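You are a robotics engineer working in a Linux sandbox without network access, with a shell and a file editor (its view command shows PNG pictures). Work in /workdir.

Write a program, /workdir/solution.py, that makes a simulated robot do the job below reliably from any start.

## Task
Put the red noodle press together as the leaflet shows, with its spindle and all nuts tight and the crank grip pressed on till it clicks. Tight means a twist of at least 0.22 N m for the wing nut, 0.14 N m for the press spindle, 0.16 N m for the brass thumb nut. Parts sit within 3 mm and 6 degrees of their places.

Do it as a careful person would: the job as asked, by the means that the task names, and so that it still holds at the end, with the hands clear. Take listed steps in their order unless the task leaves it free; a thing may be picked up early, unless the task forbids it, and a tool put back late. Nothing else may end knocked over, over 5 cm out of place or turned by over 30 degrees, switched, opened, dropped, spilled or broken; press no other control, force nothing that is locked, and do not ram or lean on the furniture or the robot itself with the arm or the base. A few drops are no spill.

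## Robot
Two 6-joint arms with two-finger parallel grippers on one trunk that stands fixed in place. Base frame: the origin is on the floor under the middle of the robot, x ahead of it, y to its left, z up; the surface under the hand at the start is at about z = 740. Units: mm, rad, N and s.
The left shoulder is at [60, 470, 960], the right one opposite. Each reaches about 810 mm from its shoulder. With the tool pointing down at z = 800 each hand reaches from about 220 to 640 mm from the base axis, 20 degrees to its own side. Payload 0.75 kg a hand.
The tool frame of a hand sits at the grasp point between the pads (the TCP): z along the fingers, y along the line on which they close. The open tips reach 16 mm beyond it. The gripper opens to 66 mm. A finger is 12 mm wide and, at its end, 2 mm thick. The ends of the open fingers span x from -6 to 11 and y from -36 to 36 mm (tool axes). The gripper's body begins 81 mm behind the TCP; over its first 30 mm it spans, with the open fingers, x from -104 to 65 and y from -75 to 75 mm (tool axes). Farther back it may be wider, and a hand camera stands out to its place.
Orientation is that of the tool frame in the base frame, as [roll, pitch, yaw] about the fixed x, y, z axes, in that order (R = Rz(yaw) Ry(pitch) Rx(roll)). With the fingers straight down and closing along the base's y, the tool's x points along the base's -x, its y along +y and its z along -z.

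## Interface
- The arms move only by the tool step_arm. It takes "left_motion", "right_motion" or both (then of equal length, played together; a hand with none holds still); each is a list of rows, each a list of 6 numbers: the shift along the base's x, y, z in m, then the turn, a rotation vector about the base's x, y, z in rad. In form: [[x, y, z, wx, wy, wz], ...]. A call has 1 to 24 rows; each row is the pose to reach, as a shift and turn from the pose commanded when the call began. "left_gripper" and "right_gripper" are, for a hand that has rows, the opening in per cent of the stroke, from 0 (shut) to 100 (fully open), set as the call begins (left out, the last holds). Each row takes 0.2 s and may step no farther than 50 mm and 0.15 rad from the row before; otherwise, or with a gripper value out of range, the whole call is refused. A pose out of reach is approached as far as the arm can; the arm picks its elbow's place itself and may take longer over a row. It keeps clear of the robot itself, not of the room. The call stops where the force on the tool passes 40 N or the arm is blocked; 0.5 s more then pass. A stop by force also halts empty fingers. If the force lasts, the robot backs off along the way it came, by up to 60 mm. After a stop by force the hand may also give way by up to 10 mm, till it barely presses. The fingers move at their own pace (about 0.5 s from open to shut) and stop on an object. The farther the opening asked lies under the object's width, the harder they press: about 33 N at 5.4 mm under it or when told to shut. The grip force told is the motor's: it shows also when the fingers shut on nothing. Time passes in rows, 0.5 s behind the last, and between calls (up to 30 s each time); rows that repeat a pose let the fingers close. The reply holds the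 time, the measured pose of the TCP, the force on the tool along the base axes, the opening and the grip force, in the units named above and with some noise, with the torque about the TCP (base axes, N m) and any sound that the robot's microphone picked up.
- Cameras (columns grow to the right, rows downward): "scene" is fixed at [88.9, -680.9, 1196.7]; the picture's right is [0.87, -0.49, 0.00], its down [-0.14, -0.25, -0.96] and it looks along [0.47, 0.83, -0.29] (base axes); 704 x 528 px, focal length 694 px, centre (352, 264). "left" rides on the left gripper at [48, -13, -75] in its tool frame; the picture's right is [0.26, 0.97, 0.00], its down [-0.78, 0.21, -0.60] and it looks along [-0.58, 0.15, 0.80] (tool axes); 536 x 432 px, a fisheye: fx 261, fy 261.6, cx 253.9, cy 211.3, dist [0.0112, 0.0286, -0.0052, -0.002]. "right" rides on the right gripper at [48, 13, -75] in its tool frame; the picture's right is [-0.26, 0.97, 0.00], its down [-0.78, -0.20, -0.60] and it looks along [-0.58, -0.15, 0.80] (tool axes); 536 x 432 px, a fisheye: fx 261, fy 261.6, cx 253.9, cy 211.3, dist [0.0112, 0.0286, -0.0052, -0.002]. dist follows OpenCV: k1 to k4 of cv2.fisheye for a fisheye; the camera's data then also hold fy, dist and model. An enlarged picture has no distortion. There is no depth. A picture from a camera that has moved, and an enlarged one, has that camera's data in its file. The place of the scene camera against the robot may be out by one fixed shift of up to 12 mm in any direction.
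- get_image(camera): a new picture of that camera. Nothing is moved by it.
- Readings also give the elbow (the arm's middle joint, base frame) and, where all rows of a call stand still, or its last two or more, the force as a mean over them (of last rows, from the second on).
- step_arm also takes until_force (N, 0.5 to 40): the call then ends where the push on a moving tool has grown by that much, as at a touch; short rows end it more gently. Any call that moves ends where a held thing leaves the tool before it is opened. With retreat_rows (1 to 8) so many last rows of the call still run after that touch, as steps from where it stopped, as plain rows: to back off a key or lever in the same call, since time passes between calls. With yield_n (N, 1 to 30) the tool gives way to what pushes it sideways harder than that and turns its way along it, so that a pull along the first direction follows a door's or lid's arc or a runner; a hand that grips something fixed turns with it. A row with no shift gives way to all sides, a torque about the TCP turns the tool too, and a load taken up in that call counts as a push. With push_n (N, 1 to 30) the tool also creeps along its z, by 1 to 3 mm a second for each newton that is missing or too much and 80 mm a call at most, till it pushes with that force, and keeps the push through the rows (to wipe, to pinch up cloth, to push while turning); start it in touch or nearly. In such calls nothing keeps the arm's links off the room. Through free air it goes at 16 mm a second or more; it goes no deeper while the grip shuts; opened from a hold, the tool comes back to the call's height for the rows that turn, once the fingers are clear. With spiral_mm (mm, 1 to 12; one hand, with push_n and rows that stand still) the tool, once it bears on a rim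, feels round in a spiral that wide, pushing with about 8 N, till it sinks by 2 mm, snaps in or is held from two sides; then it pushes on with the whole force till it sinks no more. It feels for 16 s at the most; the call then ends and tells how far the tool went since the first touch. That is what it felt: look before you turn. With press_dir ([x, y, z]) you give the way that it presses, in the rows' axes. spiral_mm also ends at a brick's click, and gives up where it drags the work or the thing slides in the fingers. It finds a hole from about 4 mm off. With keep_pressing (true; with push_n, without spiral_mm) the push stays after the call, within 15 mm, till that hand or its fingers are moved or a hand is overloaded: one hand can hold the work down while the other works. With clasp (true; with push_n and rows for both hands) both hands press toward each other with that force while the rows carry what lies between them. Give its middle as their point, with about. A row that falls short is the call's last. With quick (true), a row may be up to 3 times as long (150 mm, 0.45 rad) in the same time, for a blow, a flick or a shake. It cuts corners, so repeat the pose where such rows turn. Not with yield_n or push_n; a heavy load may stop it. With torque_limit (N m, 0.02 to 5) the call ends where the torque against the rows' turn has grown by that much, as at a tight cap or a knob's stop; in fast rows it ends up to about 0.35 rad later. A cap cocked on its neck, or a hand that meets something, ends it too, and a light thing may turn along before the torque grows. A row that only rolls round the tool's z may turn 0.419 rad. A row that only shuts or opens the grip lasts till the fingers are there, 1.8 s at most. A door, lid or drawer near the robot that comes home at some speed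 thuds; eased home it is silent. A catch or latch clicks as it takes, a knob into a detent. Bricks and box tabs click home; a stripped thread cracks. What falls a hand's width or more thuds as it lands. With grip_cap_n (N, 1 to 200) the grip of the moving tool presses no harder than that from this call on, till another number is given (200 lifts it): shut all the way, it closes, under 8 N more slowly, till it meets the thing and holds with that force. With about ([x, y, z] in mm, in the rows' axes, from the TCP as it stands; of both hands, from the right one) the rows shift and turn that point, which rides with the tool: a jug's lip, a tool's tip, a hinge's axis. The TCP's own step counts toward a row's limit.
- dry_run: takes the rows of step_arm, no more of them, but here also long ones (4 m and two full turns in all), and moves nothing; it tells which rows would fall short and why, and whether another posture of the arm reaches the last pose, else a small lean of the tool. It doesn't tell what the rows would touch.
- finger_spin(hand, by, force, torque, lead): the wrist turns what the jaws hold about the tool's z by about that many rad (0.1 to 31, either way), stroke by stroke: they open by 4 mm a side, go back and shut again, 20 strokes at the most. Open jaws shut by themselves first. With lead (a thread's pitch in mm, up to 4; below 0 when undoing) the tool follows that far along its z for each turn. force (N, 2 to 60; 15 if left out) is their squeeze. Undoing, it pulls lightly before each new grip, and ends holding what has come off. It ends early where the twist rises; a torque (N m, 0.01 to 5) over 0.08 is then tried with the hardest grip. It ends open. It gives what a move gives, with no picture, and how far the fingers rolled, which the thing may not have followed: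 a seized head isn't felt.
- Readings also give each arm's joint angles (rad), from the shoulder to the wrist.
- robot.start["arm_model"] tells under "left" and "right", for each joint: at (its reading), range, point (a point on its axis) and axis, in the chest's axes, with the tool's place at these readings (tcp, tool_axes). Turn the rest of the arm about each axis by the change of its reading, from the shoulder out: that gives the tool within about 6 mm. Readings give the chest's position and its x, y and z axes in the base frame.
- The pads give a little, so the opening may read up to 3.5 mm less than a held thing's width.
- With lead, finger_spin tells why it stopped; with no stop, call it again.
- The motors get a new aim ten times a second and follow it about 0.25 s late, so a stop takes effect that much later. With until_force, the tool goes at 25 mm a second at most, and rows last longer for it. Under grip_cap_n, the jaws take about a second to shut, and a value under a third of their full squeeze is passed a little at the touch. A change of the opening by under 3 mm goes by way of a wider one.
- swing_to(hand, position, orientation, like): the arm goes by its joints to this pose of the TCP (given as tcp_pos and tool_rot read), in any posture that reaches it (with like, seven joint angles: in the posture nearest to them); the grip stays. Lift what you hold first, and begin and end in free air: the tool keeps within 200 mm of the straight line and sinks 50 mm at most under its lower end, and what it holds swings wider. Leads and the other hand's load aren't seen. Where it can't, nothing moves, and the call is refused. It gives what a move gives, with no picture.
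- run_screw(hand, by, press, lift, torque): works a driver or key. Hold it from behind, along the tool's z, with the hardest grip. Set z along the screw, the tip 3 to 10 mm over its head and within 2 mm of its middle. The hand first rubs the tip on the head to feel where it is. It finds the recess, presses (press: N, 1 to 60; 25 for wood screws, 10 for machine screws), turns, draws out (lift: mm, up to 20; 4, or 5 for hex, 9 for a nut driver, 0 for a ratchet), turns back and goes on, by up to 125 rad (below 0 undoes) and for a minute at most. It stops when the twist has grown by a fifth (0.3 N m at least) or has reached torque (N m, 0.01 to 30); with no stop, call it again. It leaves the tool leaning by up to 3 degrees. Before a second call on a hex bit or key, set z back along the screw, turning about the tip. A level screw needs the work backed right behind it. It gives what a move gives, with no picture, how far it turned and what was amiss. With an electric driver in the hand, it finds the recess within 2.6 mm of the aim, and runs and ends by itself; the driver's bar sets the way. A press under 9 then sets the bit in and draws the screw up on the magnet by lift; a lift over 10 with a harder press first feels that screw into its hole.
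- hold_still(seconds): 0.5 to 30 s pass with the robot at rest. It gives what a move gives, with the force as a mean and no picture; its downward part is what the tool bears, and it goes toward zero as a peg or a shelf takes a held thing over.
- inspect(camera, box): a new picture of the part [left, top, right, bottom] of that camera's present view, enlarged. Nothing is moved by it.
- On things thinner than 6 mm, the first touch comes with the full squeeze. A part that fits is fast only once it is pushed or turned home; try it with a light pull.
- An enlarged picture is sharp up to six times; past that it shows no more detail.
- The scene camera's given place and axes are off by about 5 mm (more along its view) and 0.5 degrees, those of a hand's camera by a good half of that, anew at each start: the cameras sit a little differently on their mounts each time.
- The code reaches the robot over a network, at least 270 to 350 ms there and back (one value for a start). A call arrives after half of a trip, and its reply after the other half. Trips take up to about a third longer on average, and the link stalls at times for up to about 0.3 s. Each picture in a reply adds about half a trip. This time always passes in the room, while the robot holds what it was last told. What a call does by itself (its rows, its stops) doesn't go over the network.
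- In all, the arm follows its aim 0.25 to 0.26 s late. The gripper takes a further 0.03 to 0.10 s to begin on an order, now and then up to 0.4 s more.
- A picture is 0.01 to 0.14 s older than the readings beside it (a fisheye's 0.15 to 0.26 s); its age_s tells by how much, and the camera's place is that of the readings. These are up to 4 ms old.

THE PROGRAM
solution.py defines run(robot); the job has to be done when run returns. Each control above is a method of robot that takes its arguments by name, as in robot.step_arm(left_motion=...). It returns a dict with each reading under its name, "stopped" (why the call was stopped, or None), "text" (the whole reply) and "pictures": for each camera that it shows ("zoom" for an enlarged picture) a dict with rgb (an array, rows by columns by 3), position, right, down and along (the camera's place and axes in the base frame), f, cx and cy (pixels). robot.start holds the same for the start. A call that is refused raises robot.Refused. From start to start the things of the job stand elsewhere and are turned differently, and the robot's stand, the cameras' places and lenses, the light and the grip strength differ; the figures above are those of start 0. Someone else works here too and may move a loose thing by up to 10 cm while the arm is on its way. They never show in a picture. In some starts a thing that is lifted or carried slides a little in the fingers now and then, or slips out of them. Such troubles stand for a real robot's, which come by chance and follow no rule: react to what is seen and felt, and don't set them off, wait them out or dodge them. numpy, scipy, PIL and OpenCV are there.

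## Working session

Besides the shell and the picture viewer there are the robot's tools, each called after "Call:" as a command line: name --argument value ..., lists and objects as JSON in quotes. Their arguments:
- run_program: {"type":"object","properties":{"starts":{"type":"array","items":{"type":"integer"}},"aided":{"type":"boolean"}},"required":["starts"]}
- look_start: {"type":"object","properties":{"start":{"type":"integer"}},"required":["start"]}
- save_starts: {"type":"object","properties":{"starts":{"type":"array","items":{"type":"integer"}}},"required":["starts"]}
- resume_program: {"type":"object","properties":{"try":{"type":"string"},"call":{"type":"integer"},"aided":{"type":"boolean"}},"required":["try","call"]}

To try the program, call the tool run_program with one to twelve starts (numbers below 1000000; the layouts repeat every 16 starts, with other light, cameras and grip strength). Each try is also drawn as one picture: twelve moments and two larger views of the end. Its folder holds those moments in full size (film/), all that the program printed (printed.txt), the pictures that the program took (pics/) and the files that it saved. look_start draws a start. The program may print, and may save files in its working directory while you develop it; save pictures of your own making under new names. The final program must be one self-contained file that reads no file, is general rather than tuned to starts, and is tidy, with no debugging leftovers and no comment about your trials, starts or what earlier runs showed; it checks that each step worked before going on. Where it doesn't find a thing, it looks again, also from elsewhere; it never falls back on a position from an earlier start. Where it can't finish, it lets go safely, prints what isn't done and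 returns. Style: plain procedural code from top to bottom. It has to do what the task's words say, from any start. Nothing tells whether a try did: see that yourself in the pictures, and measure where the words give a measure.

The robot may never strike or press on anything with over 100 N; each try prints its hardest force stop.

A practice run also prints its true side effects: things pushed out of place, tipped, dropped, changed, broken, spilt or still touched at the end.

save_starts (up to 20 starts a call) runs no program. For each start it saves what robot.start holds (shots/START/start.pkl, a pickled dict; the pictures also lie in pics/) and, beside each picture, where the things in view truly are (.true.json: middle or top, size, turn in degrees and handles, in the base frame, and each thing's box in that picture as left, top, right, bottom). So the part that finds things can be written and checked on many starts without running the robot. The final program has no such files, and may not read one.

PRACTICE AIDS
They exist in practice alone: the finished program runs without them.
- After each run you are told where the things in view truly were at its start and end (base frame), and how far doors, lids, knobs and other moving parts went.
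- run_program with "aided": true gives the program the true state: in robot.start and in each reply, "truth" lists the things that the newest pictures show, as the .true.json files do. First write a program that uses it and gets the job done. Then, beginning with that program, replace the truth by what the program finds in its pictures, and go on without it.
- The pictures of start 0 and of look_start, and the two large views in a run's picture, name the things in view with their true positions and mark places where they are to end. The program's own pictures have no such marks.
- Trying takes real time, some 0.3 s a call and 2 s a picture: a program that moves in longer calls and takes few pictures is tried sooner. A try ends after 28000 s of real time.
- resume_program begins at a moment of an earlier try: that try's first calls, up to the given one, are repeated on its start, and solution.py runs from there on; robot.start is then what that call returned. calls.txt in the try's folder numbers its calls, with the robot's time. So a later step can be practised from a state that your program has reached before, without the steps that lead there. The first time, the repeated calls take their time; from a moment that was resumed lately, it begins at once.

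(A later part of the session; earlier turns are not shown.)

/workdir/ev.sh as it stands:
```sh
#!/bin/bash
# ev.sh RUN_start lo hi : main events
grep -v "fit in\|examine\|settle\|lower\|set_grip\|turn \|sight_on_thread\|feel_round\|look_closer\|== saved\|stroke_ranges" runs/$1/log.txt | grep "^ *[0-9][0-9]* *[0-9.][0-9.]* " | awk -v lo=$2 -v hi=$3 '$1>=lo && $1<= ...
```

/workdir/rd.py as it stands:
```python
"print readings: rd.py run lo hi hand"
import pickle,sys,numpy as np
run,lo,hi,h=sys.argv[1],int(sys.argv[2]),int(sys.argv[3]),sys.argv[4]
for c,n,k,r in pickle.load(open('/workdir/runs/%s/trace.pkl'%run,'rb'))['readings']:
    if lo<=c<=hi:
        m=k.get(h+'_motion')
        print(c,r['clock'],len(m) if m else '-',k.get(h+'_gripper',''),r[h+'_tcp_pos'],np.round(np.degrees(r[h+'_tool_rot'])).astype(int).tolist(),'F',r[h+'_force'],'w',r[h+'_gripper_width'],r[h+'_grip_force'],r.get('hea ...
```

```bash
cd /workdir && ./ev.sh 028_start102 40 70 160; ./ev.sh 028_start107 118 135 160; ./ev.sh 028_start111 262 285 160; cat src/j_handle.py
```

```text
  42  106 {'stand': [506,77,0],'sieve': [351,79,82],'wheel': [588,-102,163],'cross head': [253,271,176],'ring': [329,309,0],'die': [331,192,-0],'piston': [597,1
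  42  106 TARGET ['ring','nudge']
  42  106 TAKE sieve cost 1.6 left z[0,0,-1] at [351,79,740] to [506,77,748] True
  52  131 STOPPED stopped in row 3 (left hand): the force on the tool passed its limit at 41 N (the readings are from after the stop); the commanded pose is now
  52  131 PRINT sieve: the left hand was stopped: stopped in row 3 (left hand): the force on the tool passed its limit at 41 N (the readings are from after the 
 126  287 STOPPED stopped in row 4 (left hand): the held thing left the tool; the commanded pose is now the measured one
 126  287 PRINT die: the left hand was stopped: stopped in row 4 (left hand): the held thing left the tool; the commanded pose is now the measured one
 129  292   sight_seated die True [-0,1,0] lean 0.2 yaw -59.9 
 130  292   sight_seated die True [0,0,-0] lean 0.1 yaw -59.9 
 130  292 TAKE ring cost 2.1 left z[0,0,-0] at [380,176,740] to [516,79,822] True
 272  623 STOPPED stopped in row 4 (left hand): the held thing left the tool; the commanded pose is now the measured one
 272  623 PRINT wing nut 1: the left hand was stopped: stopped in row 4 (left hand): the held thing left the tool; the commanded pose is now the measured one
 276  630   sight_seated wing nut 1 False [0,1,5] lean 0.0 yaw 88.6 
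 279  639   sight_seated wing nut 1 False [0,1,5] lean 0.0 yaw 88.6 
# ---------------------------------------------------------------- taking parts and putting them in place

def freedom_of(kind, pose, shift, lean, spin):
    """Rows of freedom for a part: shifts along the base axes, leans and, unless it is round, its spin."""
    rows = np.zeros((6, 6))
    rows[:3, :3], rows[3:, 3:] = np.diag(np.ones(3) * shift), (pose[:3, :3] * (lean, lean, spin * (kind in PERIODS))).T
    return rows[rows.any(1)]


def sight_part(job, arm, name):
    """Find a part on the table from close by; False if it isn't where it was."""
    kind, pose = kind_of(name), job["things"][name]
    view = photograph(job, arm, rim_of(kind, pose), 28)
    screens = view["fingers"] + [body for body in bodies_of(job, [name]) if length((body[1] - pose)[:3, 3]) < 150]
    pivot = carry(pose, GRIPS[kind][0])
    freedom = freedom_of(kind, pose, (3, 3, 1.2), 0.03 if kind == "spindle" or lean_of(pose) > 0.03 else 0.003, 0.1)
    motion, share, _ = locate(view, [(SHAPES[kind], pose)], pivot, freedom, screens, 4)
    if share > 0.42:
        job["things"][name] = motion @ pose
    else:
        job["misses"].append((kind, pose))
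    return share > 0.42


def set_grip(job, arm, opening):
    go(job, arm, [], opening, wait=1)


def holding(arm):
    return arm["load"] is not None and 2.5 < arm["opening"] < arm["width"] + 3


def levelled(pose, point):
    """The pose set upright about the given point of its own."""
    turn = turning(2, yaw_of(pose))
    return shifted(turn, carry(pose, point) - carry(turn, point))


def take(job, move):
    """Pick a part up with the grip of this move."""
    name, arm, (spot, width, opening, _) = move["name"], move["arm"], move["pinch"]
    kind, job["move"] = kind_of(name), move

    def grip_on(pose):
        return (levelled(pose, spot) if standing(pose) else pose) @ move["grip"]

    travel(job, arm, drawn_back(grip_on(job["things"][name])), opening)
    if not sight_part(job, arm, name):
        raise Setback("the %s was no longer where it had been" % kind)
    goal, arm["pinch"] = grip_on(job["things"][name]), move["pinch"]
    job["touched"].add(name)
    glide(job, arm, drawn_back(goal, 0.3), 8.0)
    glide(job, arm, drawn_back(goal, 0.12), 4.0)
    settle(job, arm, goal, 0.9)
    held = inverse(tool_now(arm)) @ job["things"][name]
    set_grip(job, arm, 0)
    if not -5 < arm["opening"] - width < 3:
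        raise Setback("the fingers closed to %.0f mm on the %s" % (arm["opening"], kind))
    held[1, 3] -= carry(held, spot)[1]
    del job["things"][name]
    arm.update(load=(name, held), width=arm["opening"], unseen=0)
    glide(job, arm, shifted(goal, lift_for(name) * UP), 8.0)


def sight_load(job, arm, view):
    """Find how the held part sits in the fingers, even if it has slid down or swung round in them."""
    name, held = arm["load"]
    kind, tool = kind_of(name), tool_now(arm)
    pivot, best, found = carry(tool, TIP - 4 * UP), 0.36, None
    slips = [(0, 0)] * 2 + [(10, 0), (20, 0), (30, 0), (0, 25), (0, -25), (10, 25), (10, -25), (0, 50), (0, -50)]
    for index, (slide, pitch) in enumerate(slips):
        pose, doubt = about(pivot, -slide * UP, pitch * DEG * tool[:3, 1]) @ tool @ held, 4 if index else 1
        rows = np.diag([0.8 * doubt, 0.5, 0.8 * doubt, 0.012, 0.025 * doubt, 0.012])
        freedom = np.c_[rows[:, :3] @ tool[:3, :3].T, rows[:, 3:] @ tool[:3, :3].T]
        if kind in ("wing nut", "spindle", "wheel", "thumb nut"):
            freedom = np.r_[freedom, [np.r_[0, 0, 0, (0.3 if slide else 0.05) * pose[:3, 2]]]]
        motion, share, _ = locate(view, [(SHAPES[kind], pose)], pivot, freedom, view["fingers"] + press_bodies(job))
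        if share > best + 0.08 * (index > 1) and distance_to([(SHAPES[kind], motion @ pose)], pivot[None])[0] < 8:
            best, found = share, motion @ pose
        if best > (0.5 if index else 0.55):
            break
    arm["unseen"] = arm["unseen"] + 1 if found is None else 0
    if found is None:
        raise Setback("the %s isn't seen in the fingers" % kind)
    arm["load"] = (name, inverse(tool) @ found)


def look_at_load(job, arm):
    sight_load(job, arm, photograph(job, arm, rim_of(kind_of(arm["load"][0]), tool_now(arm) @ arm["load"][1])))


def askew(job, arm):
    """Whether the held part sits so far from the chosen grip that it has to be taken anew."""
    gap, (spot, width, _, _) = job["move"]["grip"] @ arm["load"][1], arm["pinch"]
    return lean_of(gap) > 8 * DEG or length(carry(gap, spot) - spot) > 6.5 or arm["opening"] < width - 5


def check_hold(job, arm):
    if askew(job, arm):
        raise Setback("the %s sits askew in the fingers" % kind_of(arm["load"][0]))


def sight_press(job, name, view, pivot, screens):
    """The small motion that takes the press, without this part, from where it is thought to be to where it is seen."""
    motion, share, _ = locate(view, press_bodies(job, name), pivot, np.diag([2.0] * 3 + [0.005] * 3), view["fingers"] + screens)
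    return motion if share > 0.4 else np.eye(4)


def aim_load(job, arm, seat):
    """Look at the held part and the press together; returns the tool's pose that puts the part in its seat."""
    name = arm["load"][0]
    kind, mouth = kind_of(name), seat[:3, 3] + SEATS[name][2] * UP
    points = np.r_[rim_of(kind, tool_now(arm) @ arm["load"][1]), ball_points(mouth, 42)]
    view = photograph(job, arm, points, 5)
    sight_load(job, arm, view)
    check_hold(job, arm)
    screens, mate = [(SHAPES[kind], tool_now(arm) @ arm["load"][1])], SEATS[name][0]
    motion = sight_press(job, name, view, mouth, screens)
    if mate != "stand":
        screens += view["fingers"] + [(body, motion @ pose) for body, pose in press_bodies(job, mate)]
        finer, share, _ = locate(view, [(SHAPES[mate], motion @ job["things"][mate])], mouth,
                                 freedom_of(mate, seat, (0.8, 0.8, 0.3), 0, 0.03), screens)
        motion = finer @ motion if share > 0.45 else motion
    return motion @ seat @ inverse(arm["load"][1])


def height_above(arm, goal):
    origin = arm["load"][1][:3, 3]
    return (carry(tool_now(arm), origin) - carry(goal, origin))[2]


def lower(job, arm, goal, start, end):
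    """Lower the held part from one height above its seat to another; returns by how much it stays behind."""
    top = shifted(goal, start * UP)
    go(job, arm, straight(arm, top, shifted(goal, end * UP), 3.0), since=joints_for(arm, top))
    return height_above(arm, goal) - end


def feel_round(job, arm, goal, height, radius):
    """Circle with a light push, so that the part drops in where it fits; returns by how much it stays behind."""
    angles = np.linspace(0, 4 * np.pi, 22)
    circling = radius * np.sin(np.linspace(0, np.pi, 22))[:, None] ** 0.5 * np.c_[np.cos(angles), np.sin(angles), 0 * angles]
    path = joints_for(arm, shifted(goal, np.nan_to_num(circling) + height * UP))
    go(job, arm, path, since=path[0])
    return height_above(arm, goal) - height


def insert(job, arm, goal, depth):
    """Let the held part down by the depth, to where it should come to rest; False if it sticks on the way."""
    origin = arm["load"][1][:3, 3]
    searches = ((1.2, 0), (1.2, -8), (1.2, 16), (2.5, -8)) if arm["load"][0] == "wheel" else ((1.5, 0), (3.0, 0))
    glide(job, arm, shifted(goal, (depth + 7) * UP), 4.0)
    settle(job, arm, shifted(goal, (depth + 3) * UP), 0.6, origin)
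    heights = np.r_[depth + 3, np.arange(depth - 9, 0, -14), -4]
    for start, stop in zip(heights, heights[1:]):
        behind, allowed = lower(job, arm, goal, start, stop), 6.3 if stop > 0 else 7.3
        for radius, degrees in searches:
            if behind > allowed:
                goal = about(carry(goal, origin), turn=degrees * DEG * UP) @ goal
                behind = feel_round(job, arm, goal, stop, radius)
        if behind > allowed:
            return False
    return True


def press_on(job, arm, goal):
    """Bear down on the held crank grip, a little harder each time, till it clicks; then ease off and open."""
    joints, force = joints_for(arm, shifted(goal, -4 * UP)), 0
    while not clicked(job) and force < 10:
        force += 2
        go(job, arm, [joints] * 2, since=joints, push=(force - 1, force))
    go(job, arm, [joints_now(arm)] * 2, GRIPS["crank grip"][1] + 9, since=joints_now(arm), push=(force / 2, 0))


def clicked(job):
    return max(job["heard"].rfind("snap"), job["heard"].rfind("click")) > job["heard"].rfind("pop")


def draw_back(job, arm):
    """Draw the hand back from a grip, or lift its load, as far as the arm reaches."""
    tool = tool_now(arm)
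    path = straight(arm, tool, shifted(tool, 20 * UP) if arm["load"] else drawn_back(tool), 8.0)
    if in_range(path[0]):
        go(job, arm, path[np.cumprod(in_range(path)) > 0])


def let_go(job, arm):
    """Stop pushing, open the fingers and draw the hand back."""
    name, held = arm["load"]
    job["things"][name], arm["load"] = tool_now(arm) @ held, None
    go(job, arm, [joints_now(arm)] * 2, release_opening(kind_of(name), arm["pinch"][1]), since=joints_now(arm))
    draw_back(job, arm)


def put_down(job, arm, pose):
    """Set the held part down on the table."""
    name = arm["load"][0]
    travel(job, arm, shifted(pose @ inverse(arm["load"][1]), lift_for(name) * UP))
    look_at_load(job, arm)
    goal = pose @ inverse(arm["load"][1])
    if name != "spindle" or not standing(pose):
        settle(job, arm, shifted(goal, 5 * UP), 1.0, arm["load"][1][:3, 3])
        lower(job, arm, goal, 5, -1.5)
    elif not insert(job, arm, goal, 45):
        raise Setback("the spindle doesn't go back into its block")
    let_go(job, arm)
    left = job["things"][name]
    job["things"][name] = upright(*left[:2, 3], pose[2, 3], yaw_of(left)) if standing(pose) else pose


def feel_down(job, arm):
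    """Lower a part that can't be made out in the fingers till it bears on a free spot of the table."""
    goal = spare_place(job, arm) @ inverse(arm["load"][1])
    travel(job, arm, shifted(goal, 56 * UP))
    for height in range(56, 0, -8):
        if lower(job, arm, goal, height, height - 8) > 6.5:
            break


def sight_seated(job, arm, name):
    """Find a part that was left on the press, where it was let go or in its seat; False if it isn't seen there."""
    kind, left = kind_of(name), job["things"][name]
    home = upright(*seat_of(job, name)[:3, 3], yaw_of(left))
    view = photograph(job, arm, np.r_[rim_of(kind, left), ball_points(home[:3, 3], 55)], 5)
    motion = sight_press(job, name, view, home[:3, 3], [(SHAPES[kind], left)])
    screens, results = view["fingers"] + [(body, motion @ place) for body, place in press_bodies(job, name)], []
    trials = [(left, (1, 1, 2), 0.02), (motion @ home, (1, 1, 2), 0.02), (shifted(left, 4 * UP), (2.5, 2.5, 2.5), 0.09)]
    if kind == "sieve":
        trials += [(motion @ seat_of(job, name) @ frame((-back, 0, 0), (0, 0, yaw)), (6, 2, 0.5), 0.02)
                   for back in (10, 35) for yaw in (0, 0.25, -0.25)]
    for index, (pose, shift, lean) in enumerate(trials):
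        if index < 2 or max(result[0] for result in results) < 0.48:
            freedom = freedom_of(kind, pose, shift, lean, 0.005 if kind in THREADS else 0.05)
            change, share, _ = locate(view, [(SHAPES[kind], pose)], pose[:3, 3], freedom, screens)
            results.append((share - 0.04 * (index > 1), inverse(motion) @ change @ pose))
    share, pose = max(results, key=lambda result: result[0])
    job["things"][name] = pose if share > 0.4 else left
    return share > 0.4


def seated(job, name):
    """Whether the part, as last seen, is down in its seat; that guides all parts but the sieve, which has a stop."""
    gap = inverse(seat_of(job, name)) @ job["things"][name]
    return (length(gap[:2, 3]) < 4.5 and abs(gap[2, 3]) < 2.4 and lean_of(gap) < 4.5 * DEG
            and (name != "sieve" or (gap[0, 3] > -0.5 and abs(yaw_of(gap)) < 4 * DEG))
            and (name != "crank grip" or clicked(job)))


def slide_in(job, arm, seat):
    """Bring the held sieve in under the platform and slide it between the rails up to their stop."""
    ahead, loose = seat[:3, 0], bodies_of(job, ["stand"])
    starts = [far for far in (80, 60, 40) if distance_to(loose, rim_of("sieve", seat) - far * ahead + 26 * UP).min() > 5]
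    travel(job, arm, shifted(seat @ inverse(arm["load"][1]), 26 * UP - max(starts, default=20) * ahead))
    goal = aim_load(job, arm, seat)
    slide = max([far for far in (40, 25, 12) if distance_to(loose, rim_of("sieve", seat) - far * ahead).min() > 5], default=6)
    settle(job, arm, shifted(goal, 11 * UP - slide * ahead), 0.7, arm["load"][1][:3, 3])
    glide(job, arm, shifted(goal, 2.5 * UP - slide * ahead), 4.0)
    short, beyond = shifted(goal, 2 * UP - 6 * ahead), shifted(goal, 5 * ahead - UP)
    settle(job, arm, short, 0.9, arm["load"][1][:3, 3], 3)
    go(job, arm, straight(arm, short, beyond, 2.0), since=joints_for(arm, short))


def fit_part(job, arm, seat):
    """Bring the held part over its seat and let it down as far as it goes freely; returns the tool's pose there."""
    name = arm["load"][0]
    rest = THREADS[kind_of(name)][1] if kind_of(name) in THREADS else CATCH * (name == "crank grip")
    depth = SEATS[name][2] - rest
    travel(job, arm, shifted(seat @ inverse(arm["load"][1]), (rest + depth + 14) * UP))
    for _ in range(3):
        goal = shifted(aim_load(job, arm, seat), rest * UP)
        if insert(job, arm, goal, depth):
            return goal
        glide(job, arm, shifted(goal, (depth + 8) * UP), 5.0)
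    raise Setback("the %s doesn't go into its seat" % kind_of(name))
```

```bash
cd /workdir && python3 rd.py 028_start102 47 56 left | cut -c1-200; python3 rd.py 028_start111 266 274 left | cut -c1-200; cat src/k_screw.py
```

```text
47 124.7 3  [347.9, 3.3, 774.0] [-179, 8, -91] F [-0.6, 1.1, 16.2] w 32.5 0.9  
48 126.1 2  [349.6, 0.9, 773.9] [-179, 8, -91] F [-1.9, 1.8, 21.9] w 32.6 2.2  
49 127.3 2  [351.6, -1.3, 773.8] [-178, 7, -91] F [-7.9, 13.2, 28.5] w 32.6 2.7  
50 128.8 3  [352.1, -1.9, 773.8] [-178, 7, -91] F [3.0, -5.3, 36.7] w 32.6 1.7  
51 130.2 3  [352.2, -2.2, 773.8] [-178, 7, -91] F [-2.4, 0.1, 38.9] w 32.5 1.3  
52 131.7 3  [352.4, -2.4, 774.8] [-178, 7, -90] F [4.6, -7.7, 3.7] w 32.1 0.7  stopped in row 3 (left hand): the force on the tool passed i
53 134.1 8  [348.7, -7.3, 828.8] [-178, 7, -91] F [0.6, -0.6, -2.9] w 32.0 0.1  
54 139.6 23 100.0 [324.8, 134.1, 979.3] [180, 6, 128] F [3.8, -6.2, -0.2] w 66.0 0.0  
56 142.6 8 100.0 [235.9, 125.3, 955.3] [-178, 20, 162] F [2.6, -6.6, -0.1] w 66.0 0.0  
266 599.8 20 0.0 [509.0, 231.7, 984.5] [-178, 34, 69] F [-8.2, 2.5, 0.3] w 13.9 25.8  
267 606.0 21 75.75757575757575 [512.1, 235.5, 983.7] [-178, 35, -151] F [-4.3, 4.9, 0.6] w 49.9 0.0  
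269 613.5 20 0.0 [510.5, 235.0, 982.9] [-178, 35, 69] F [-7.8, 2.1, 1.3] w 13.9 24.9  
270 619.7 21 75.75757575757575 [512.9, 235.1, 983.5] [-178, 35, -151] F [-5.3, 4.7, -2.0] w 49.9 0.0  
272 623.6 20 0.0 [513.7, 235.8, 981.1] [-178, 35, -155] F [-0.7, 2.7, 0.0] w 13.9 24.9  stopped in row 4 (left hand): the held thing left the tool; 
273 625.0 1 75.75757575757575 [512.7, 237.1, 981.2] [-179, 35, -155] F [-5.3, 4.4, -2.4] w 49.9 0.1  
274 627.5 8  [489.6, 226.0, 1030.5] [-180, 35, -155] F [1.1, -0.7, -3.4] w 49.9 0.0  
# ---------------------------------------------------------------- screwing
# The arms can't bring a hand straight above the press, so a slanting hand swings round the screw's axis.

SWING_STEP = 5 * DEG


def turning_grip(kind, axis, azimuth, tilt):
    """The tool's pose for a stroke; the fingers reach a little farther than for carrying."""
    ahead = np.stack(np.broadcast_arrays(np.cos(azimuth), np.sin(azimuth), 0), -1)
    return shifted(grip_pose(GRIPS[kind][0], azimuth, tilt), axis + (6 if kind == "wing nut" else 2) * ahead)


def stroke_opening(kind):
    return 50 if kind == "wing nut" else GRIPS[kind][1] + 12


def stroke_ranges(job, name):
    """For each hand that reaches the part, its longest clockwise stroke: (tilt, first azimuth, span)."""
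    kind, ranges = kind_of(name), {}
    azimuths = np.arange(0, 2 * np.pi, SWING_STEP)
    ends = [turning_grip(kind, axis, azimuths[:, None], TILTS)
            for axis in (seat_of(job, name)[:3, 3], job["things"][name][:3, 3] + 5 * UP)]
    ends.append(drawn_back(ends[1]))
    for hand, arm in job["arms"].items():
        stretched = joints_for(arm, np.stack(ends))[..., 2].min(0) < 0.82
        costs = way_costs(job, arm, ends, stroke_opening(kind), bodies_of(job, [name]), np.where(stretched, np.inf, 0))
        room = stroke_room(costs, 28)
        side, tilt = np.unravel_index((room - 6 * (TILTS - GRIPS[kind][3]) ** 2).argmax(), room.shape)
        if room[side, tilt] > 2:
            ranges[hand] = (TILTS[tilt], azimuths[side], room[side, tilt] * SWING_STEP)
    if not ranges:
        raise Setback("no hand can turn the %s" % kind)
    return ranges


def choose_stroke(ranges, wings, snug, busy):
    """The (hand, azimuth, span) that turns the part farthest; pads on the wings' tips hold only a free nut."""
    strokes = []
    for hand, (_, first, span) in ranges.items():
        for delay in np.arange(0, span - 0.1, SWING_STEP):
            lag = 0 if wings is None else (wings - first + delay + 20 * DEG) % np.pi - 20 * DEG
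            gain = span - delay - snug * max(22 * DEG - lag, 0)
            penalty = 9 * (lag > 100 * DEG) + snug * 3 * (lag > 65 * DEG or gain < 0.15)
            penalty += (hand != busy) * (0.3 if wings is None else 1.2)
            strokes.append((gain - penalty, hand, first - delay, span - delay))
    return max(strokes)[1:]


def swing(arm, start, axis, angle, sink):
    """The joints on the tool's way clockwise round an upright axis, sinking as it goes."""
    shares = np.linspace(0, 1, int(abs(angle) / 0.13) + 2)
    return joints_for(arm, np.array([about(axis, -sink * share * UP, -angle * share * UP) @ start for share in shares]))


def turn(job, arm, kind, start, axis, angle, opening=None):
    """Turn what the fingers hold, or will hold when shut; returns the tool's new goal."""
    path = swing(arm, start, axis, angle, THREADS[kind][0] * angle / (2 * np.pi))
    go(job, arm, path[1:], opening, wait=int(opening is not None), since=path[0])
    return tool_at(arm, path[-1])


def reach_round(job, arm, kind, goal, axis):
    """Take the open hand round the part to where the next stroke begins."""
    angle = wrap(yaw_of(goal @ inverse(tool_now(arm))) - 0.3) + 0.3
    path = swing(arm, goal, axis, angle, 0)[::-1]
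    raised = joints_for(arm, shifted(tool_at(arm, path), 4 * UP))
    go(job, arm, np.r_[raised[:-1], path[-1:]], stroke_opening(kind), wait=1)


def change_hands(job, before, arm, kind, goal):
    """Take the hand that was at the part away, and bring this one to the goal."""
    set_grip(job, before, stroke_opening(kind))
    draw_back(job, before)
    travel(job, arm, drawn_back(goal), stroke_opening(kind))
    glide(job, arm, drawn_back(goal, 0.25), 8.0)


def sight_on_thread(job, arm, name, pose):
    """The pose of a part on its thread as this hand's camera shows it."""
    kind = kind_of(name)
    marks = rim_of(kind, pose)
    view = photograph(job, arm, marks[marks[:, 2] > carry(pose, GRIPS[kind][0])[2] - 25], 20)
    screens, pivot = view["fingers"] + press_bodies(job), carry(pose, GRIPS[kind][0])
    likeliest = best_yaw([view], SHAPES[kind], pose, PERIODS[kind], screens)
    results = []
    for trial in likeliest @ turning(2, np.arange(0, PERIODS[kind] - 0.1, np.pi / 6)):
        motion, share, _ = locate(view, [(SHAPES[kind], trial)], pivot, freedom_of(kind, trial, 1.2, 0.003, 0.12), screens)
        results.append((share, motion @ trial))
        if share > 0.53:
            break
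    share, pose = max(results, key=lambda result: result[0])
    if share < 0.35:
        raise Setback("the %s isn't seen on its thread" % kind)
    return levelled(pose, GRIPS[kind][0])


def sight_shank(job, arm, pose, tilt, first, span):
    """The tight spindle's pose, turned as views from all along the hand's stroke show its square shank."""
    views, pivot = [], carry(pose, 105 * UP)
    for azimuth in (first - span, first - span / 2, first):
        reach_round(job, arm, "spindle", turning_grip("spindle", pose[:3, 3], azimuth, tilt), pose[:3, 3])
        view = photograph(job, arm, ball_points(pivot, 32))
        screens = view["fingers"] + press_bodies(job) + [(SHANK, pose)]
        motion = locate(view, [(CORES["spindle"], pose)], pivot, 1.2 * np.eye(6)[:3], screens)[0]
        views.append({**view, "pose": inverse(motion) @ view["pose"]})
    return best_marked(views, SHANK, pose @ turning(2, np.arange(0, 90, 3) * DEG))


def twist_home(job, arm, kind, goal, axis, span):
    """Turn a wing nut in small steps while the pads hold it; True once the twist is well over what is asked."""
    count, widest = int(span / (10 * DEG)) + 1, 0
    for step in range(count):
        goal = turn(job, arm, kind, goal, axis, span / count, None if step else 0)
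        widest = max(widest, arm["opening"])
        if arm["moment"][2] > 0.52:
            return True
        if arm["opening"] < widest - 1.2 and widest > 30 and arm["moment"][2] > 0.2:
            break
    return False


def screw_down(job, arm, name):
    """Turn a part that sits on its thread, stroke by stroke, till it is tight."""
    kind, pose, ranges = kind_of(name), job["things"][name], stroke_ranges(job, name)
    winged, (pitch, _) = kind == "wing nut", THREADS[kind]
    hand, twists, stance, snug = choose_stroke(ranges, None, False, arm["hand"])[0], [], None, False
    for _ in range(70):
        goal, choices = turning_grip(kind, pose[:3, 3], ranges[hand][1], ranges[hand][0]), ranges
        if hand != stance:
            change_hands(job, arm, job["arms"][hand], kind, goal)
            arm, stance, choices = job["arms"][hand], hand, {hand: ranges[hand]} if stance else ranges
        else:
            reach_round(job, arm, kind, goal, pose[:3, 3])
        pose = job["things"][name] = sight_on_thread(job, arm, name, pose)
        left = (pose - seat_of(job, name))[2, 3]
        snug = winged and left < (3.4 if snug else 2.2)
        hand, azimuth, span = choose_stroke(choices, yaw_of(pose) if winged else None, snug, hand)
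        if hand != stance:
            continue
        goal = turning_grip(kind, pose[:3, 3], azimuth, ranges[hand][0])
        if azimuth != ranges[hand][1]:
            reach_round(job, arm, kind, goal, pose[:3, 3])
        if length((tool_now(arm) - goal)[:3, 3]) > 2:
            settle(job, arm, goal, 1.6)
        if snug:
            if twist_home(job, arm, kind, goal, pose[:3, 3], span):
                break
        else:
            turn(job, arm, kind, goal, pose[:3, 3], span, 0)
            twists.append(arm["moment"][2])
            idle = np.median(twists[:-3]) if len(twists) > 7 else 0.08
            if not winged and left < 3.5 and len(twists) > 2 and min(twists[-3:]) > min(idle, 0.15) + 0.13:
                break
        pose = shifted(pose, -min(pitch * span / (2 * np.pi), max(left, 0)) * UP)
    else:
        raise Setback("the %s doesn't get tight" % kind)
    set_grip(job, arm, stroke_opening(kind))
    job["things"][name] = (sight_shank(job, arm, pose, *ranges[hand]) if kind == "spindle"
                           else sight_on_thread(job, arm, name, pose))
    draw_back(job, arm)


def start_thread(job, arm, goal):
    """Give the held part its first turn under a light push, and leave it on its thread."""
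    name, held = arm["load"]
    kind, axis, start = kind_of(name), (goal @ held)[:3, 3], shifted(goal, -4 * UP)
    path = swing(arm, start, axis, 2.0, 0)
    free = in_range(path) & (path[:, 2] > 0.8) & (clearance(job, arm, path, GRIPS[kind][1], bodies_of(job)) > 1)
    free &= joints_for(arm, drawn_back(tool_at(arm, path)))[:, 2] > 0.7
    span = 2.0 * (np.cumprod(free[1:]).sum()) / (len(path) - 1)
    if span:
        turn(job, arm, kind, start, axis, span)
    job["things"][name], arm["load"] = upright(*axis, yaw_of(tool_now(arm) @ held)), None
```

```bash
cd /workdir && awk '$1>=41 && $1<=64' runs/028_start102/log.txt | cut -c1-330 | head -40; python3 rd.py 028_start102 43 47 left | cut -c1-200;  python3 rd.py 028_start102 57 66 left | cut -c1-200; ls runs/028_start102/fits | head -40
```

```text
  42  106.7   look_closer block 0.50>0.58 [447.3, -117.1, 740.0] lean 0
  42  106.7 {'stand': [506.6, 77.9, 0.1], 'sieve': [351.2, 79.9, 82.8], 'wheel': [588.9, -102.9, 163.5], 'cross head': [253.7, 271.8, 176.9], 'ring': [329.0, 309.7, 0.0], 'die': [331.1, 192.2, -0.0], 'piston': [597.4, 195.0, 0.0], 'barrel': [418.1, 231.2, 0.0], 'thumb nut': [306.7, -60.1, 5.6], 'block': [447.3, -117.1, 0.1], 'cr
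  42  106.7 TARGET ['ring', 'nudge']
  42  106.7 == saved survey at call 42
  42  106.7 TAKE sieve cost 1.6 left z[0.0, 0.2, -1.0] at [351.2, 79.9, 740.0] [0.0, 0.0, 82.8] to [506.6, 77.9, 748.0] [0.0, 0.0, 0.1] True
  45  120.7     fit in sight_part 0.46 [5.1, -0.6, -0.8] [-0.0, 0.1, 5.6] sd [0.2, 0.4, 0.5]
  52  131.7 STOPPED stopped in row 3 (left hand): the force on the tool passed its limit at 41 N (the readings are from after the stop); the commanded pose is now the measured one
  52  131.7 PRINT sieve: the left hand was stopped: stopped in row 3 (left hand): the force on the tool passed its limit at 41 N (the readings are from after the stop); the commanded pose is now the measured one
43 115.8 -  [281.7, 468.9, 1094.5] [-180, 19, -179] F [0.1, 0.4, 1.2] w 66.0 0.1  
44 120.7 20 48.484848484848484 [341.3, -1.1, 815.5] [-180, 9, -96] F [-5.9, 9.9, 0.5] w 32.0 0.1  
46 123.3 5  [346.9, 4.4, 774.3] [-179, 9, -91] F [-3.0, 5.5, 4.7] w 32.1 0.3  
47 124.7 3  [347.9, 3.3, 774.0] [-179, 8, -91] F [-0.6, 1.1, 16.2] w 32.5 0.9  
58 146.6 13 100.0 [361.8, 198.2, 954.1] [179, 19, 93] F [-4.6, 2.5, -0.9] w 66.0 0.1  
60 150.6 13 100.0 [460.9, 257.7, 1037.5] [-179, 9, 166] F [-6.3, 3.1, -3.4] w 66.0 0.0  
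62 153.6 8 100.0 [265.6, 307.5, 1037.8] [-180, 9, 157] F [4.4, -1.9, 1.6] w 66.0 0.0  
64 155.9 5 100.0 [297.7, 191.9, 1034.4] [-179, 9, 146] F [-3.4, 4.7, -2.6] w 66.0 0.0  
66 159.3 10  [284.2, 469.5, 1097.0] [-179, 19, -179] F [3.3, -0.5, 3.4] w 66.0 0.1  
0000_001.jpg
0000_002.jpg
0000_003.jpg
0000_004.jpg
0003_006.jpg
0004_005.jpg
0006_007.jpg
0008_008.jpg
0017_010.jpg
0018_009.jpg
0020_011.jpg
0022_012.jpg
0045_013.jpg
0082_014.jpg
0089_015.jpg
0089_016.jpg
0102_017.jpg
0102_018.jpg
0102_019.jpg
0102_020.jpg
0104_021.jpg
0112_022.jpg
0112_023.jpg
0122_024.jpg
0122_025.jpg
0122_026.jpg
0125_027.jpg
0164_028.jpg
0164_029.jpg
0164_030.jpg
0164_031.jpg
0166_032.jpg
0176_033.jpg
0176_034.jpg
0176_035.jpg
0184_036.jpg
0184_037.jpg
0184_038.jpg
0187_039.jpg
0198_040.jpg
```

View /workdir/runs/028_start102/fits/0045_013.jpg

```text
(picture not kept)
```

```bash
cd /workdir && awk '$1>=64 && $1<=104' runs/028_start102/log.txt | cut -c1-200 | head -40; cat src/h_survey.py
```

```text
  72  168.4     examine sieve 0.72 [355.8, 70.8, 740.0] [0.0, 0.0, 71.8] 
  79  190.6     examine sieve 0.74 [356.0, 69.6, 740.0] [0.0, 0.0, 71.7] 
  79  190.6     examine sieve 0.74 [356.0, 69.6, 740.0] [0.0, 0.0, 71.7] 
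  79  190.6   look_closer sieve 0.72>0.74 [356.0, 69.6, 740.0] lean 0
  79  190.6   find_again sieve [356.0, 69.6, 740.0] [0.0, 0.0, 71.7]
  79  190.6 TAKE sieve cost 1.6 left z[0.1, 0.2, -1.0] at [356.0, 69.6, 740.0] [0.0, 0.0, 71.7] to [506.6, 77.9, 748.0] [0.0, 0.0, 0.1] True
  82  201.4     fit in sight_part 0.70 [-0.8, 2.5, -0.5] [-0.1, 0.1, 0.1] sd [0.1, 0.3, 0.4]
  85  206.7   settle miss 0.90/0.9 F[0.4, -1.1, 2.5]
  86  207.9   set_grip 0 -> 12.9
  89  214.1     fit in sight_load 0.61 [0.3, -0.2, 1.0] [0.5, -0.0, -0.6] sd [0.2, 0.1, 0.3]
  89  214.1     fit in sight_press 0.69 [-0.4, -0.3, -0.2] [-0.0, 0.1, 0.0] sd [1.8, 0.6, 0.7]
  94  221.1   settle miss 0.56/0.7 F[-1.2, 2.4, -1.5]
  98  226.5   settle miss 1.13/0.9 F[-6.0, 6.3, 1.8]
 100  229.8   set_grip 22.6 -> 23.0
 102  232.2     fit in sight_press 0.70 [-0.8, 0.5, -0.1] [0.0, 0.1, -0.0] sd [0.2, 0.2, 0.4]
 102  232.2     fit in sight_seated 0.59 [-1.0, 0.6, -0.5] [0.7, 0.4, 0.6] sd [0.3, 0.2, 0.5]
 102  232.2     fit in sight_seated 0.56 [1.3, -0.2, -0.3] [0.5, 0.3, 0.5] sd [0.3, 0.2, 0.4]
 102  232.2     fit in sight_seated 0.57 [1.4, -0.2, -0.2] [0.3, -0.1, 0.5] sd [0.3, 0.2, 0.3]
 102  232.2   sight_seated sieve True [1.4, -0.0, -1.0] lean 0.8 yaw 0.9 
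 102  232.2 == saved sieve at call 102
 102  232.2 TAKE die cost 2.3 left z[0.3, 0.6, -0.7] at [331.1, 192.2, 740.0] [0.0, 0.0, -0.0] to [506.6, 77.9, 806.0] [0.0, 0.0, -59.9] True
 104  238.3     fit in sight_part 0.62 [-1.2, 1.2, -0.2] [-0.1, 0.2, 0.0] sd [0.1, 0.1, 0.1]
# ---------------------------------------------------------------- finding things on the table

def table_grid(x0, x1, y0, y1, step):
    return np.stack(np.meshgrid(np.arange(x0, x1, step), np.arange(y0, y1, step), TABLE), -1).reshape(-1, 3)


def in_sight(view, points, screens):
    pixels = project(view, points)
    seen = np.all((pixels > 10) & (pixels < np.array(view["tone"].shape[1::-1]) - 10), axis=1)
    seen[seen] = ~hidden(view["pose"][:3, 3], points[seen], view.get("fingers", []) + screens)
    return seen


def middle_of(body):
    return UP * body["bounds"].mean(0)


def radius_of(body):
    return length(np.concatenate(body["edges"])[:, :2]).max()


def table_scores(view, body, spots, turn, screens):
    """How well the body, so turned and moved to each of the spots, agrees with the view; NaN where unseen."""
    scores = np.full(len(spots), np.nan)
    cells = np.unique(spots[:, :2] // 120 @ (1, 100), return_inverse=True)[1]
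    seen = in_sight(view, spots + carry(turn, middle_of(body)), screens)
    for cell in np.unique(cells[seen]):
        chosen = seen & (cells == cell)
        centre = spots[chosen].mean(0)
        points, tangents = visible_edges(view, [(body, shifted(turn, centre))], count=45)
        if len(points) > 10:
            pixels = project(view, points + (spots[chosen] - centre)[:, None])
            shrink = int(np.clip(3.0 * view["f"] / length(centre - view["pose"][:3, 3]), 2, 8))
            scores[chosen] = edge_scores(view, pixels, image_normals(view, points, tangents)[1], shrink)
    return scores


def find_stand(job):
    """Find the stand roughly from the scene camera."""
    view = prepare(job["robot"].start["pictures"]["scene"])
    spots = table_grid(300, 760, -400, 450, 5.0)
    trials = []
    for yaw in np.arange(-30, 31, 6) * DEG:
        scores = np.nan_to_num(table_scores(view, SHAPES["stand"], spots, turning(2, yaw), []))
        trials.append((scores.max(), upright(*spots[scores.argmax()], yaw)))
    results = []
    for _, pose in sorted(trials, key=lambda trial: -trial[0])[:4]:
        motion, share, _ = locate(view, [(SHAPES["stand"], pose)], pose[:3, 3], np.diag([6, 6, 6, 0.01, 0.01, 0.05]))
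        results.append((share, motion @ pose))
    share, pose = max(results, key=lambda result: result[0])
    job["things"]["stand"] = upright(*pose[:2, 3], TABLE, yaw_of(pose))
    return share


def lying(kind, yaws):
    """The poses of a fallen part over the origin, with its top toward the yaws."""
    middle, height, rise = FALLEN[kind]
    return turning(2, yaws) @ frame(height * UP, (0, np.pi / 2 - rise, 0)) @ frame(-middle * UP, np.pi / 2 * UP)


def likely_poses(views, body, turns, spots, screens, count):
    """The spots, each with one of the turns, where the views agree best with the body."""
    scores = np.array([[table_scores(view, body, spots, turn, screens) for view in views] for turn in turns])
    scores = np.nansum(scores, 1) / (np.isfinite(scores).sum(1) + 0.7)
    best, found = scores.max(0), []
    while len(found) < count and best.max() > 0.17:
        index = best.argmax()
        found.append(shifted(turns[scores[:, index].argmax()], spots[index]))
        best[length(spots - spots[index]) < 20] = 0
    return found


def best_yaw(views, body, pose, period, others=()):
    """The pose turned about its own axis so that the body agrees best with the views."""
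    poses = pose @ turning(2, np.arange(0, period, min(5 / radius_of(body), period / 6)))
    scores = np.zeros(len(poses))
    for view in views:
        shrink = int(np.clip(2.0 * view["f"] / length(pose[:3, 3] - view["pose"][:3, 3]), 2, 10))
        for index, trial in enumerate(poses):
            points, tangents = visible_edges(view, [(body, trial)], list(others) + view.get("fingers", []), 150)
            if len(points) > 10:
                scores[index] += edge_scores(view, *image_normals(view, points, tangents), shrink)
    return poses[scores.argmax()]


def tint(view, body, pose, screens):
    """The thing's brightness and colour against the table round it, as logarithms."""
    reach = radius_of(body) + 2 * middle_of(body)[2] + 10
    spots = table_grid(-reach, reach, -reach, reach, reach / 25) + pose[:3, 3] * (1, 1, 0)
    spots = spots[in_sight(view, spots, screens)]
    covered = hidden(view["pose"][:3, 3], spots, [(body, pose)])
    if not 3 < covered.sum() < len(spots):
        return np.zeros(3)
    column, row = project(view, spots).round().astype(int).T
    red, green, blue = np.log(view["tone"][row, column]).T
    colours = np.c_[green, red - green, blue - green]
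    return np.median(colours[covered], 0) - np.median(colours[~covered], 0)


def best_marked(views, mark, poses):
    """That one of the poses in which the views best show a small mark of the thing."""
    shares = [sum(fit(view, [(mark, trial)], trial[:3, 3], np.diag([0.7] * 3 + [0] * 3)[:3], view["fingers"], (4, 3))[1]
                  for view in views) for trial in poses]
    return poses[np.argmax(shares)]


def best_views(views, kind, pose, screens):
    marks = carry(pose, np.concatenate(CORES[kind]["edges"])[::12, :3])
    seen = np.array([in_sight(view, marks, screens).mean() for view in views])
    detail = np.array([view["f"] / length((pose - view["pose"])[:3, 3]) for view in views])
    worth = (seen > 0.55) * (detail > 0.68) * seen ** 3 * detail
    return [views[index] for index in np.argsort(worth)[::-1][:3] if worth[index] > 0.3 * max(worth)]


def judge(views, kind, pose, pivot, freedom, screens):
    """Fit the thing in each view; returns how well its edges and colour fit, and its mean pose."""
    shares, tints, changes = [], [], []
    for view in views:
        widest = int(7 * view["f"] / length(pivot - view["pose"][:3, 3]))
        reaches = (widest, 9, 5, 3) if widest > 12 else (9, 5, 3)
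        motion, share, _ = fit(view, [(SHAPES[kind], pose)], pivot, freedom, screens + view["fingers"], reaches)
        shares.append(share)
        tints.append(tint(view, SHAPES[kind], motion @ pose, screens))
        changes.append(np.r_[(carry(motion, pivot) - pivot) * (1, 1, 0), rotation_vector(motion)])
    stain = length((np.mean(tints, 0) - TINTS[kind]) * (0.3, 1, 1)) if kind in TINTS else 0
    return ((np.mean(shares) + max(shares)) / 2 - max(stain - 0.13, 0),
            about(pivot, *np.split(np.average(changes, 0, np.array(shares) ** 4 + 1e-9), 2)) @ pose)


def examine(views, kind, pose, screens):
    """Fit the whole thing in the nearest views; returns how well it fits there, and its pose."""
    views, freedom = best_views(views, kind, pose, screens), np.diag([2.5, 2.5, 1.5, 0, 0, 0.08])[[0, 1, 2, 5]]
    if not views:
        return 0.0, pose
    if abs(pose[2, 2]) > 0.9:
        if kind in PERIODS:
            pose = best_yaw(views[:2], SHAPES[kind], pose, PERIODS[kind] / (4 if kind == "wheel" else 1), screens)
        quality, pose = judge(views, kind, pose, pose[:3, 3], freedom, screens)
        return quality, best_marked(views, PIN, pose @ turning(2, AZIMUTHS[::9])) if kind == "wheel" else pose
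    pivot, results = carry(pose, FALLEN[kind][0] * UP), []
    freedom = np.r_[freedom, [np.r_[0, 0, 0, pose[:3, 2] * 0.25 * (kind in PERIODS)]]]
    for end in (0, np.pi):
        _, trial = judge(views, kind, about(pivot, turn=end * UP) @ pose, pivot, freedom, screens)
        results.append(judge(views, kind, trial, pivot, freedom, screens))
    quality, pose = max(results, key=lambda result: result[0])
    return quality, best_marked(views, DOUGH, [result[1] for result in results]) if kind == "barrel" else pose


def candidates(job, kind, views, spots, fallen, count):
    """(quality, pose) for the likeliest places of such a thing among the free spots."""
    screens = press_bodies(job)
    spots = spots[distance_to(bodies_of(job), spots + 4 * UP) > 7]
    turns = turning(2, np.arange(0, 90, 18 if kind == "block" else 90) * DEG)
    poses = likely_poses(views, CORES[kind], turns, spots, screens, count) if kind != "spindle" else []
    if kind == "spindle" and "block" in job["things"]:
        poses = [shifted(job["things"]["block"], 4 * UP)]
    if fallen and kind in INVERTIBLE:
        turns = frame(2 * middle_of(SHAPES[kind]), (np.pi, 0, 0))[None]
        poses += likely_poses(views, CORES[kind], turns, spots, screens, min(count, 3))
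    if fallen and kind in FALLEN and kind != "die":
        turns = lying(kind, np.arange(0, np.pi * (1 if kind in ("barrel", "piston") else 2), min(9 / FALLEN[kind][0], 0.35)))
        poses += likely_poses(views, SHAPES[kind], turns, spots, screens, min(count, 5))
    return [examine(views, kind, pose, screens) for pose in poses]


def look_round(job, arm, spot, distance=330, spread=0.5):
    """Views of a spot on the table from up to three sides."""
    views = [view_from(job, arm, spot * (1, 1, 0) + TABLE * UP, distance, elevation, swing, spread=spread)
             for elevation, swing in ((1.2, 0.0), (0.95, 0.6), (0.95, -0.6))]
    return [view for view in views if view]


def look_closer(job, kind, quality, pose, fallen):
    """Judge a doubtful candidate anew in enlarged views; returns its quality and pose."""
    spot = carry(pose, middle_of(SHAPES[kind]))
    for arm in sorted(job["arms"].values(), key=lambda arm: length(arm["shoulder"] - spot) - 100 * (arm is job["last arm"])):
        views = look_round(job, arm, spot, 280, 0.38 if kind in ("sieve", "cross head", "spindle") else 0.3)
        if views:
            near = table_grid(spot[0] - 24, spot[0] + 25, spot[1] - 24, spot[1] + 25, 3.0)
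            results = [examine(views, kind, pose, press_bodies(job))] + candidates(job, kind, views, near, fallen, 2)
            closer, pose = max(results, key=lambda result: result[0])
            return max(closer, (quality + closer) / 2), pose
    return quality, pose


def search(job, names, views, spots, fallen=False, closer=False):
    """Look for these things, all of one kind, among the free spots; those found are entered in the job."""
    kind, names, looks = kind_of(names[0]), list(names), len(names) + 2
    results = [(quality - 0.1 * sum(missed == kind and length((place - pose)[:3, 3]) < 12 for missed, place in job["misses"])
                + 0.15 * (kind == "spindle" and standing(pose)), pose)
               for quality, pose in candidates(job, kind, views, spots, fallen, 4 + 3 * len(names))]
    for quality, pose in sorted(results, key=lambda result: -result[0]):
        middle = carry(pose, middle_of(SHAPES[kind]))
        if not names or not looks or quality < 0.3 or distance_to(bodies_of(job), middle[None])[0] < 5:
            continue
        if closer and (not standing(pose) or (kind != "spindle" and (fallen or quality < 0.54))):
            (quality, pose), looks = look_closer(job, kind, quality, pose, fallen), looks - 1
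            job["misses"] += [(kind, pose)] * int(quality <= 0.45)
        if quality > 0.45:
            job["things"][names.pop(0)] = pose


def work_area(job):
    x, y = job["things"]["stand"][:2, 3]
    return table_grid(x - 310, x + 170, y - 345, y + 290, 4.0)


def missing(job, kind):
    names = [name for name in PARTS + ("block",) if kind_of(name) == kind]
    held = [arm["load"][0] for arm in job["arms"].values() if arm["load"]]
    return [name for name in names if name not in job["things"] and name not in held]


def search_missing(job, views, fallen=None):
    """Search the views for all that is missing; one kind may have fallen over."""
    for kind in sorted(SEARCH_ORDER, key=lambda kind: kind == fallen):
        if missing(job, kind) and (kind != "spindle" or kind == fallen):
            search(job, missing(job, kind), views, work_area(job), kind == fallen, True)
    if fallen != "spindle" and missing(job, "spindle") and "block" in job["things"]:
        job["things"]["spindle"] = shifted(job["things"]["block"], 4 * UP)


def look_over(job, arm, elevation=1.2, swing=0.0):
    """Views of this arm's side of the table."""
    side = np.sign(arm["shoulder"][1])
    targets = carry(job["things"]["stand"], ((50, side * 165 - 20, 0), (-150, side * 200 - 20, 0), (-130, side * 50, 0)))
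    views = [view_from(job, arm, target, 400, elevation, side * swing) for target in targets]
    return [view for view in views if view]


def look_behind(job, arm, elevation=0.95):
    side = np.sign(arm["shoulder"][1])
    view = view_from(job, arm, carry(job["things"]["stand"], (105, 0, 0)), 300, elevation, -side * 0.7, spread=0.42)
    return [view] if view else []


def survey(job):
    """Calibrate both arms against the stand and find the parts and what stands near them."""
    if find_stand(job) < 0.5:
        raise Setback("the stand isn't in the scene camera's view")
    views = []
    for arm in job["arms"].values():
        side = np.sign(arm["shoulder"][1])
        for distance, elevation, swing, roll in ((420, 0.8, 0, 0), (330, 0.55, 0.6, 0.3), (330, 0.7, -0.6, -0.3),
                                                 (340, 1.0, 0.2, -0.3), (380, 0.6, -0.2, 0.3)):
            if len(arm["sightings"]) < 3 or not arm["finger sightings"]:
                view = view_from(job, arm, carry(job["things"]["stand"], (0, 0, 90)), distance, elevation,
                                 side * swing, side * roll, 0.45)
                if not arm["finger sightings"]:
                    sight_fingers(job, arm)
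                views += [view] if view and sight_stand(job, arm, place_view(arm, view)) else []
        if not arm["sightings"]:
            raise Setback("the %s hand's camera doesn't show the stand" % arm["hand"])
        views += look_over(job, arm)
    views = [place_view(job["arms"][view["hand"]], view) for view in views]
    search_missing(job, views)
    spots = work_area(job)
    search(job, ["tub %d" % number for number in range(4)], views, spots[spots[:, 1] < spots[0, 1] + 80])
    search_again(job, PARTS)


def search_again(job, wanted, fallen=None):
    """Look from other sides till the wanted parts are found."""
    job["headroom"] = 180
    for elevation, swing in ((1.05, 0.6), (1.0, -0.5), (0.8, 0.2)):
        for arm in job["arms"].values():
            if any(name in missing(job, kind_of(name)) for name in wanted):
                search_missing(job, look_behind(job, arm, elevation - 0.1) + look_over(job, arm, elevation, swing), fallen)
    job["headroom"] = 40


def find_again(job, name):
    """Search anew for a part that has moved or fallen, and for other loose things that have left their places."""
    known, views, job["headroom"] = dict(job["things"]), [], 180
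    for arm in sorted(job["arms"].values(), key=lambda arm: arm is not job["last arm"]):
        if name in known and not views:
            views += look_round(job, arm, known[name][:3, 3])
        views += look_over(job, arm, 1.15, job["chance"].uniform(-0.3, 0.5))
    job["things"].pop(name, None)
    for other in to_do(job) + ["block"]:
        if other in job["things"] and other != "spindle" and best_views(views, kind_of(other), known[other], press_bodies(job)):
            if examine(views, kind_of(other), known[other], press_bodies(job))[0] < 0.3:
                del job["things"][other]
    if "block" not in job["things"] and "spindle" not in job["fitted"]:
        job["things"].pop("spindle", None)
    search_missing(job, views, kind_of(name) if name in job["touched"] else None)
    for other in sorted(set(known) - {name}):
        job["things"].setdefault(other, known[other])
    search_again(job, [name], kind_of(name))
```

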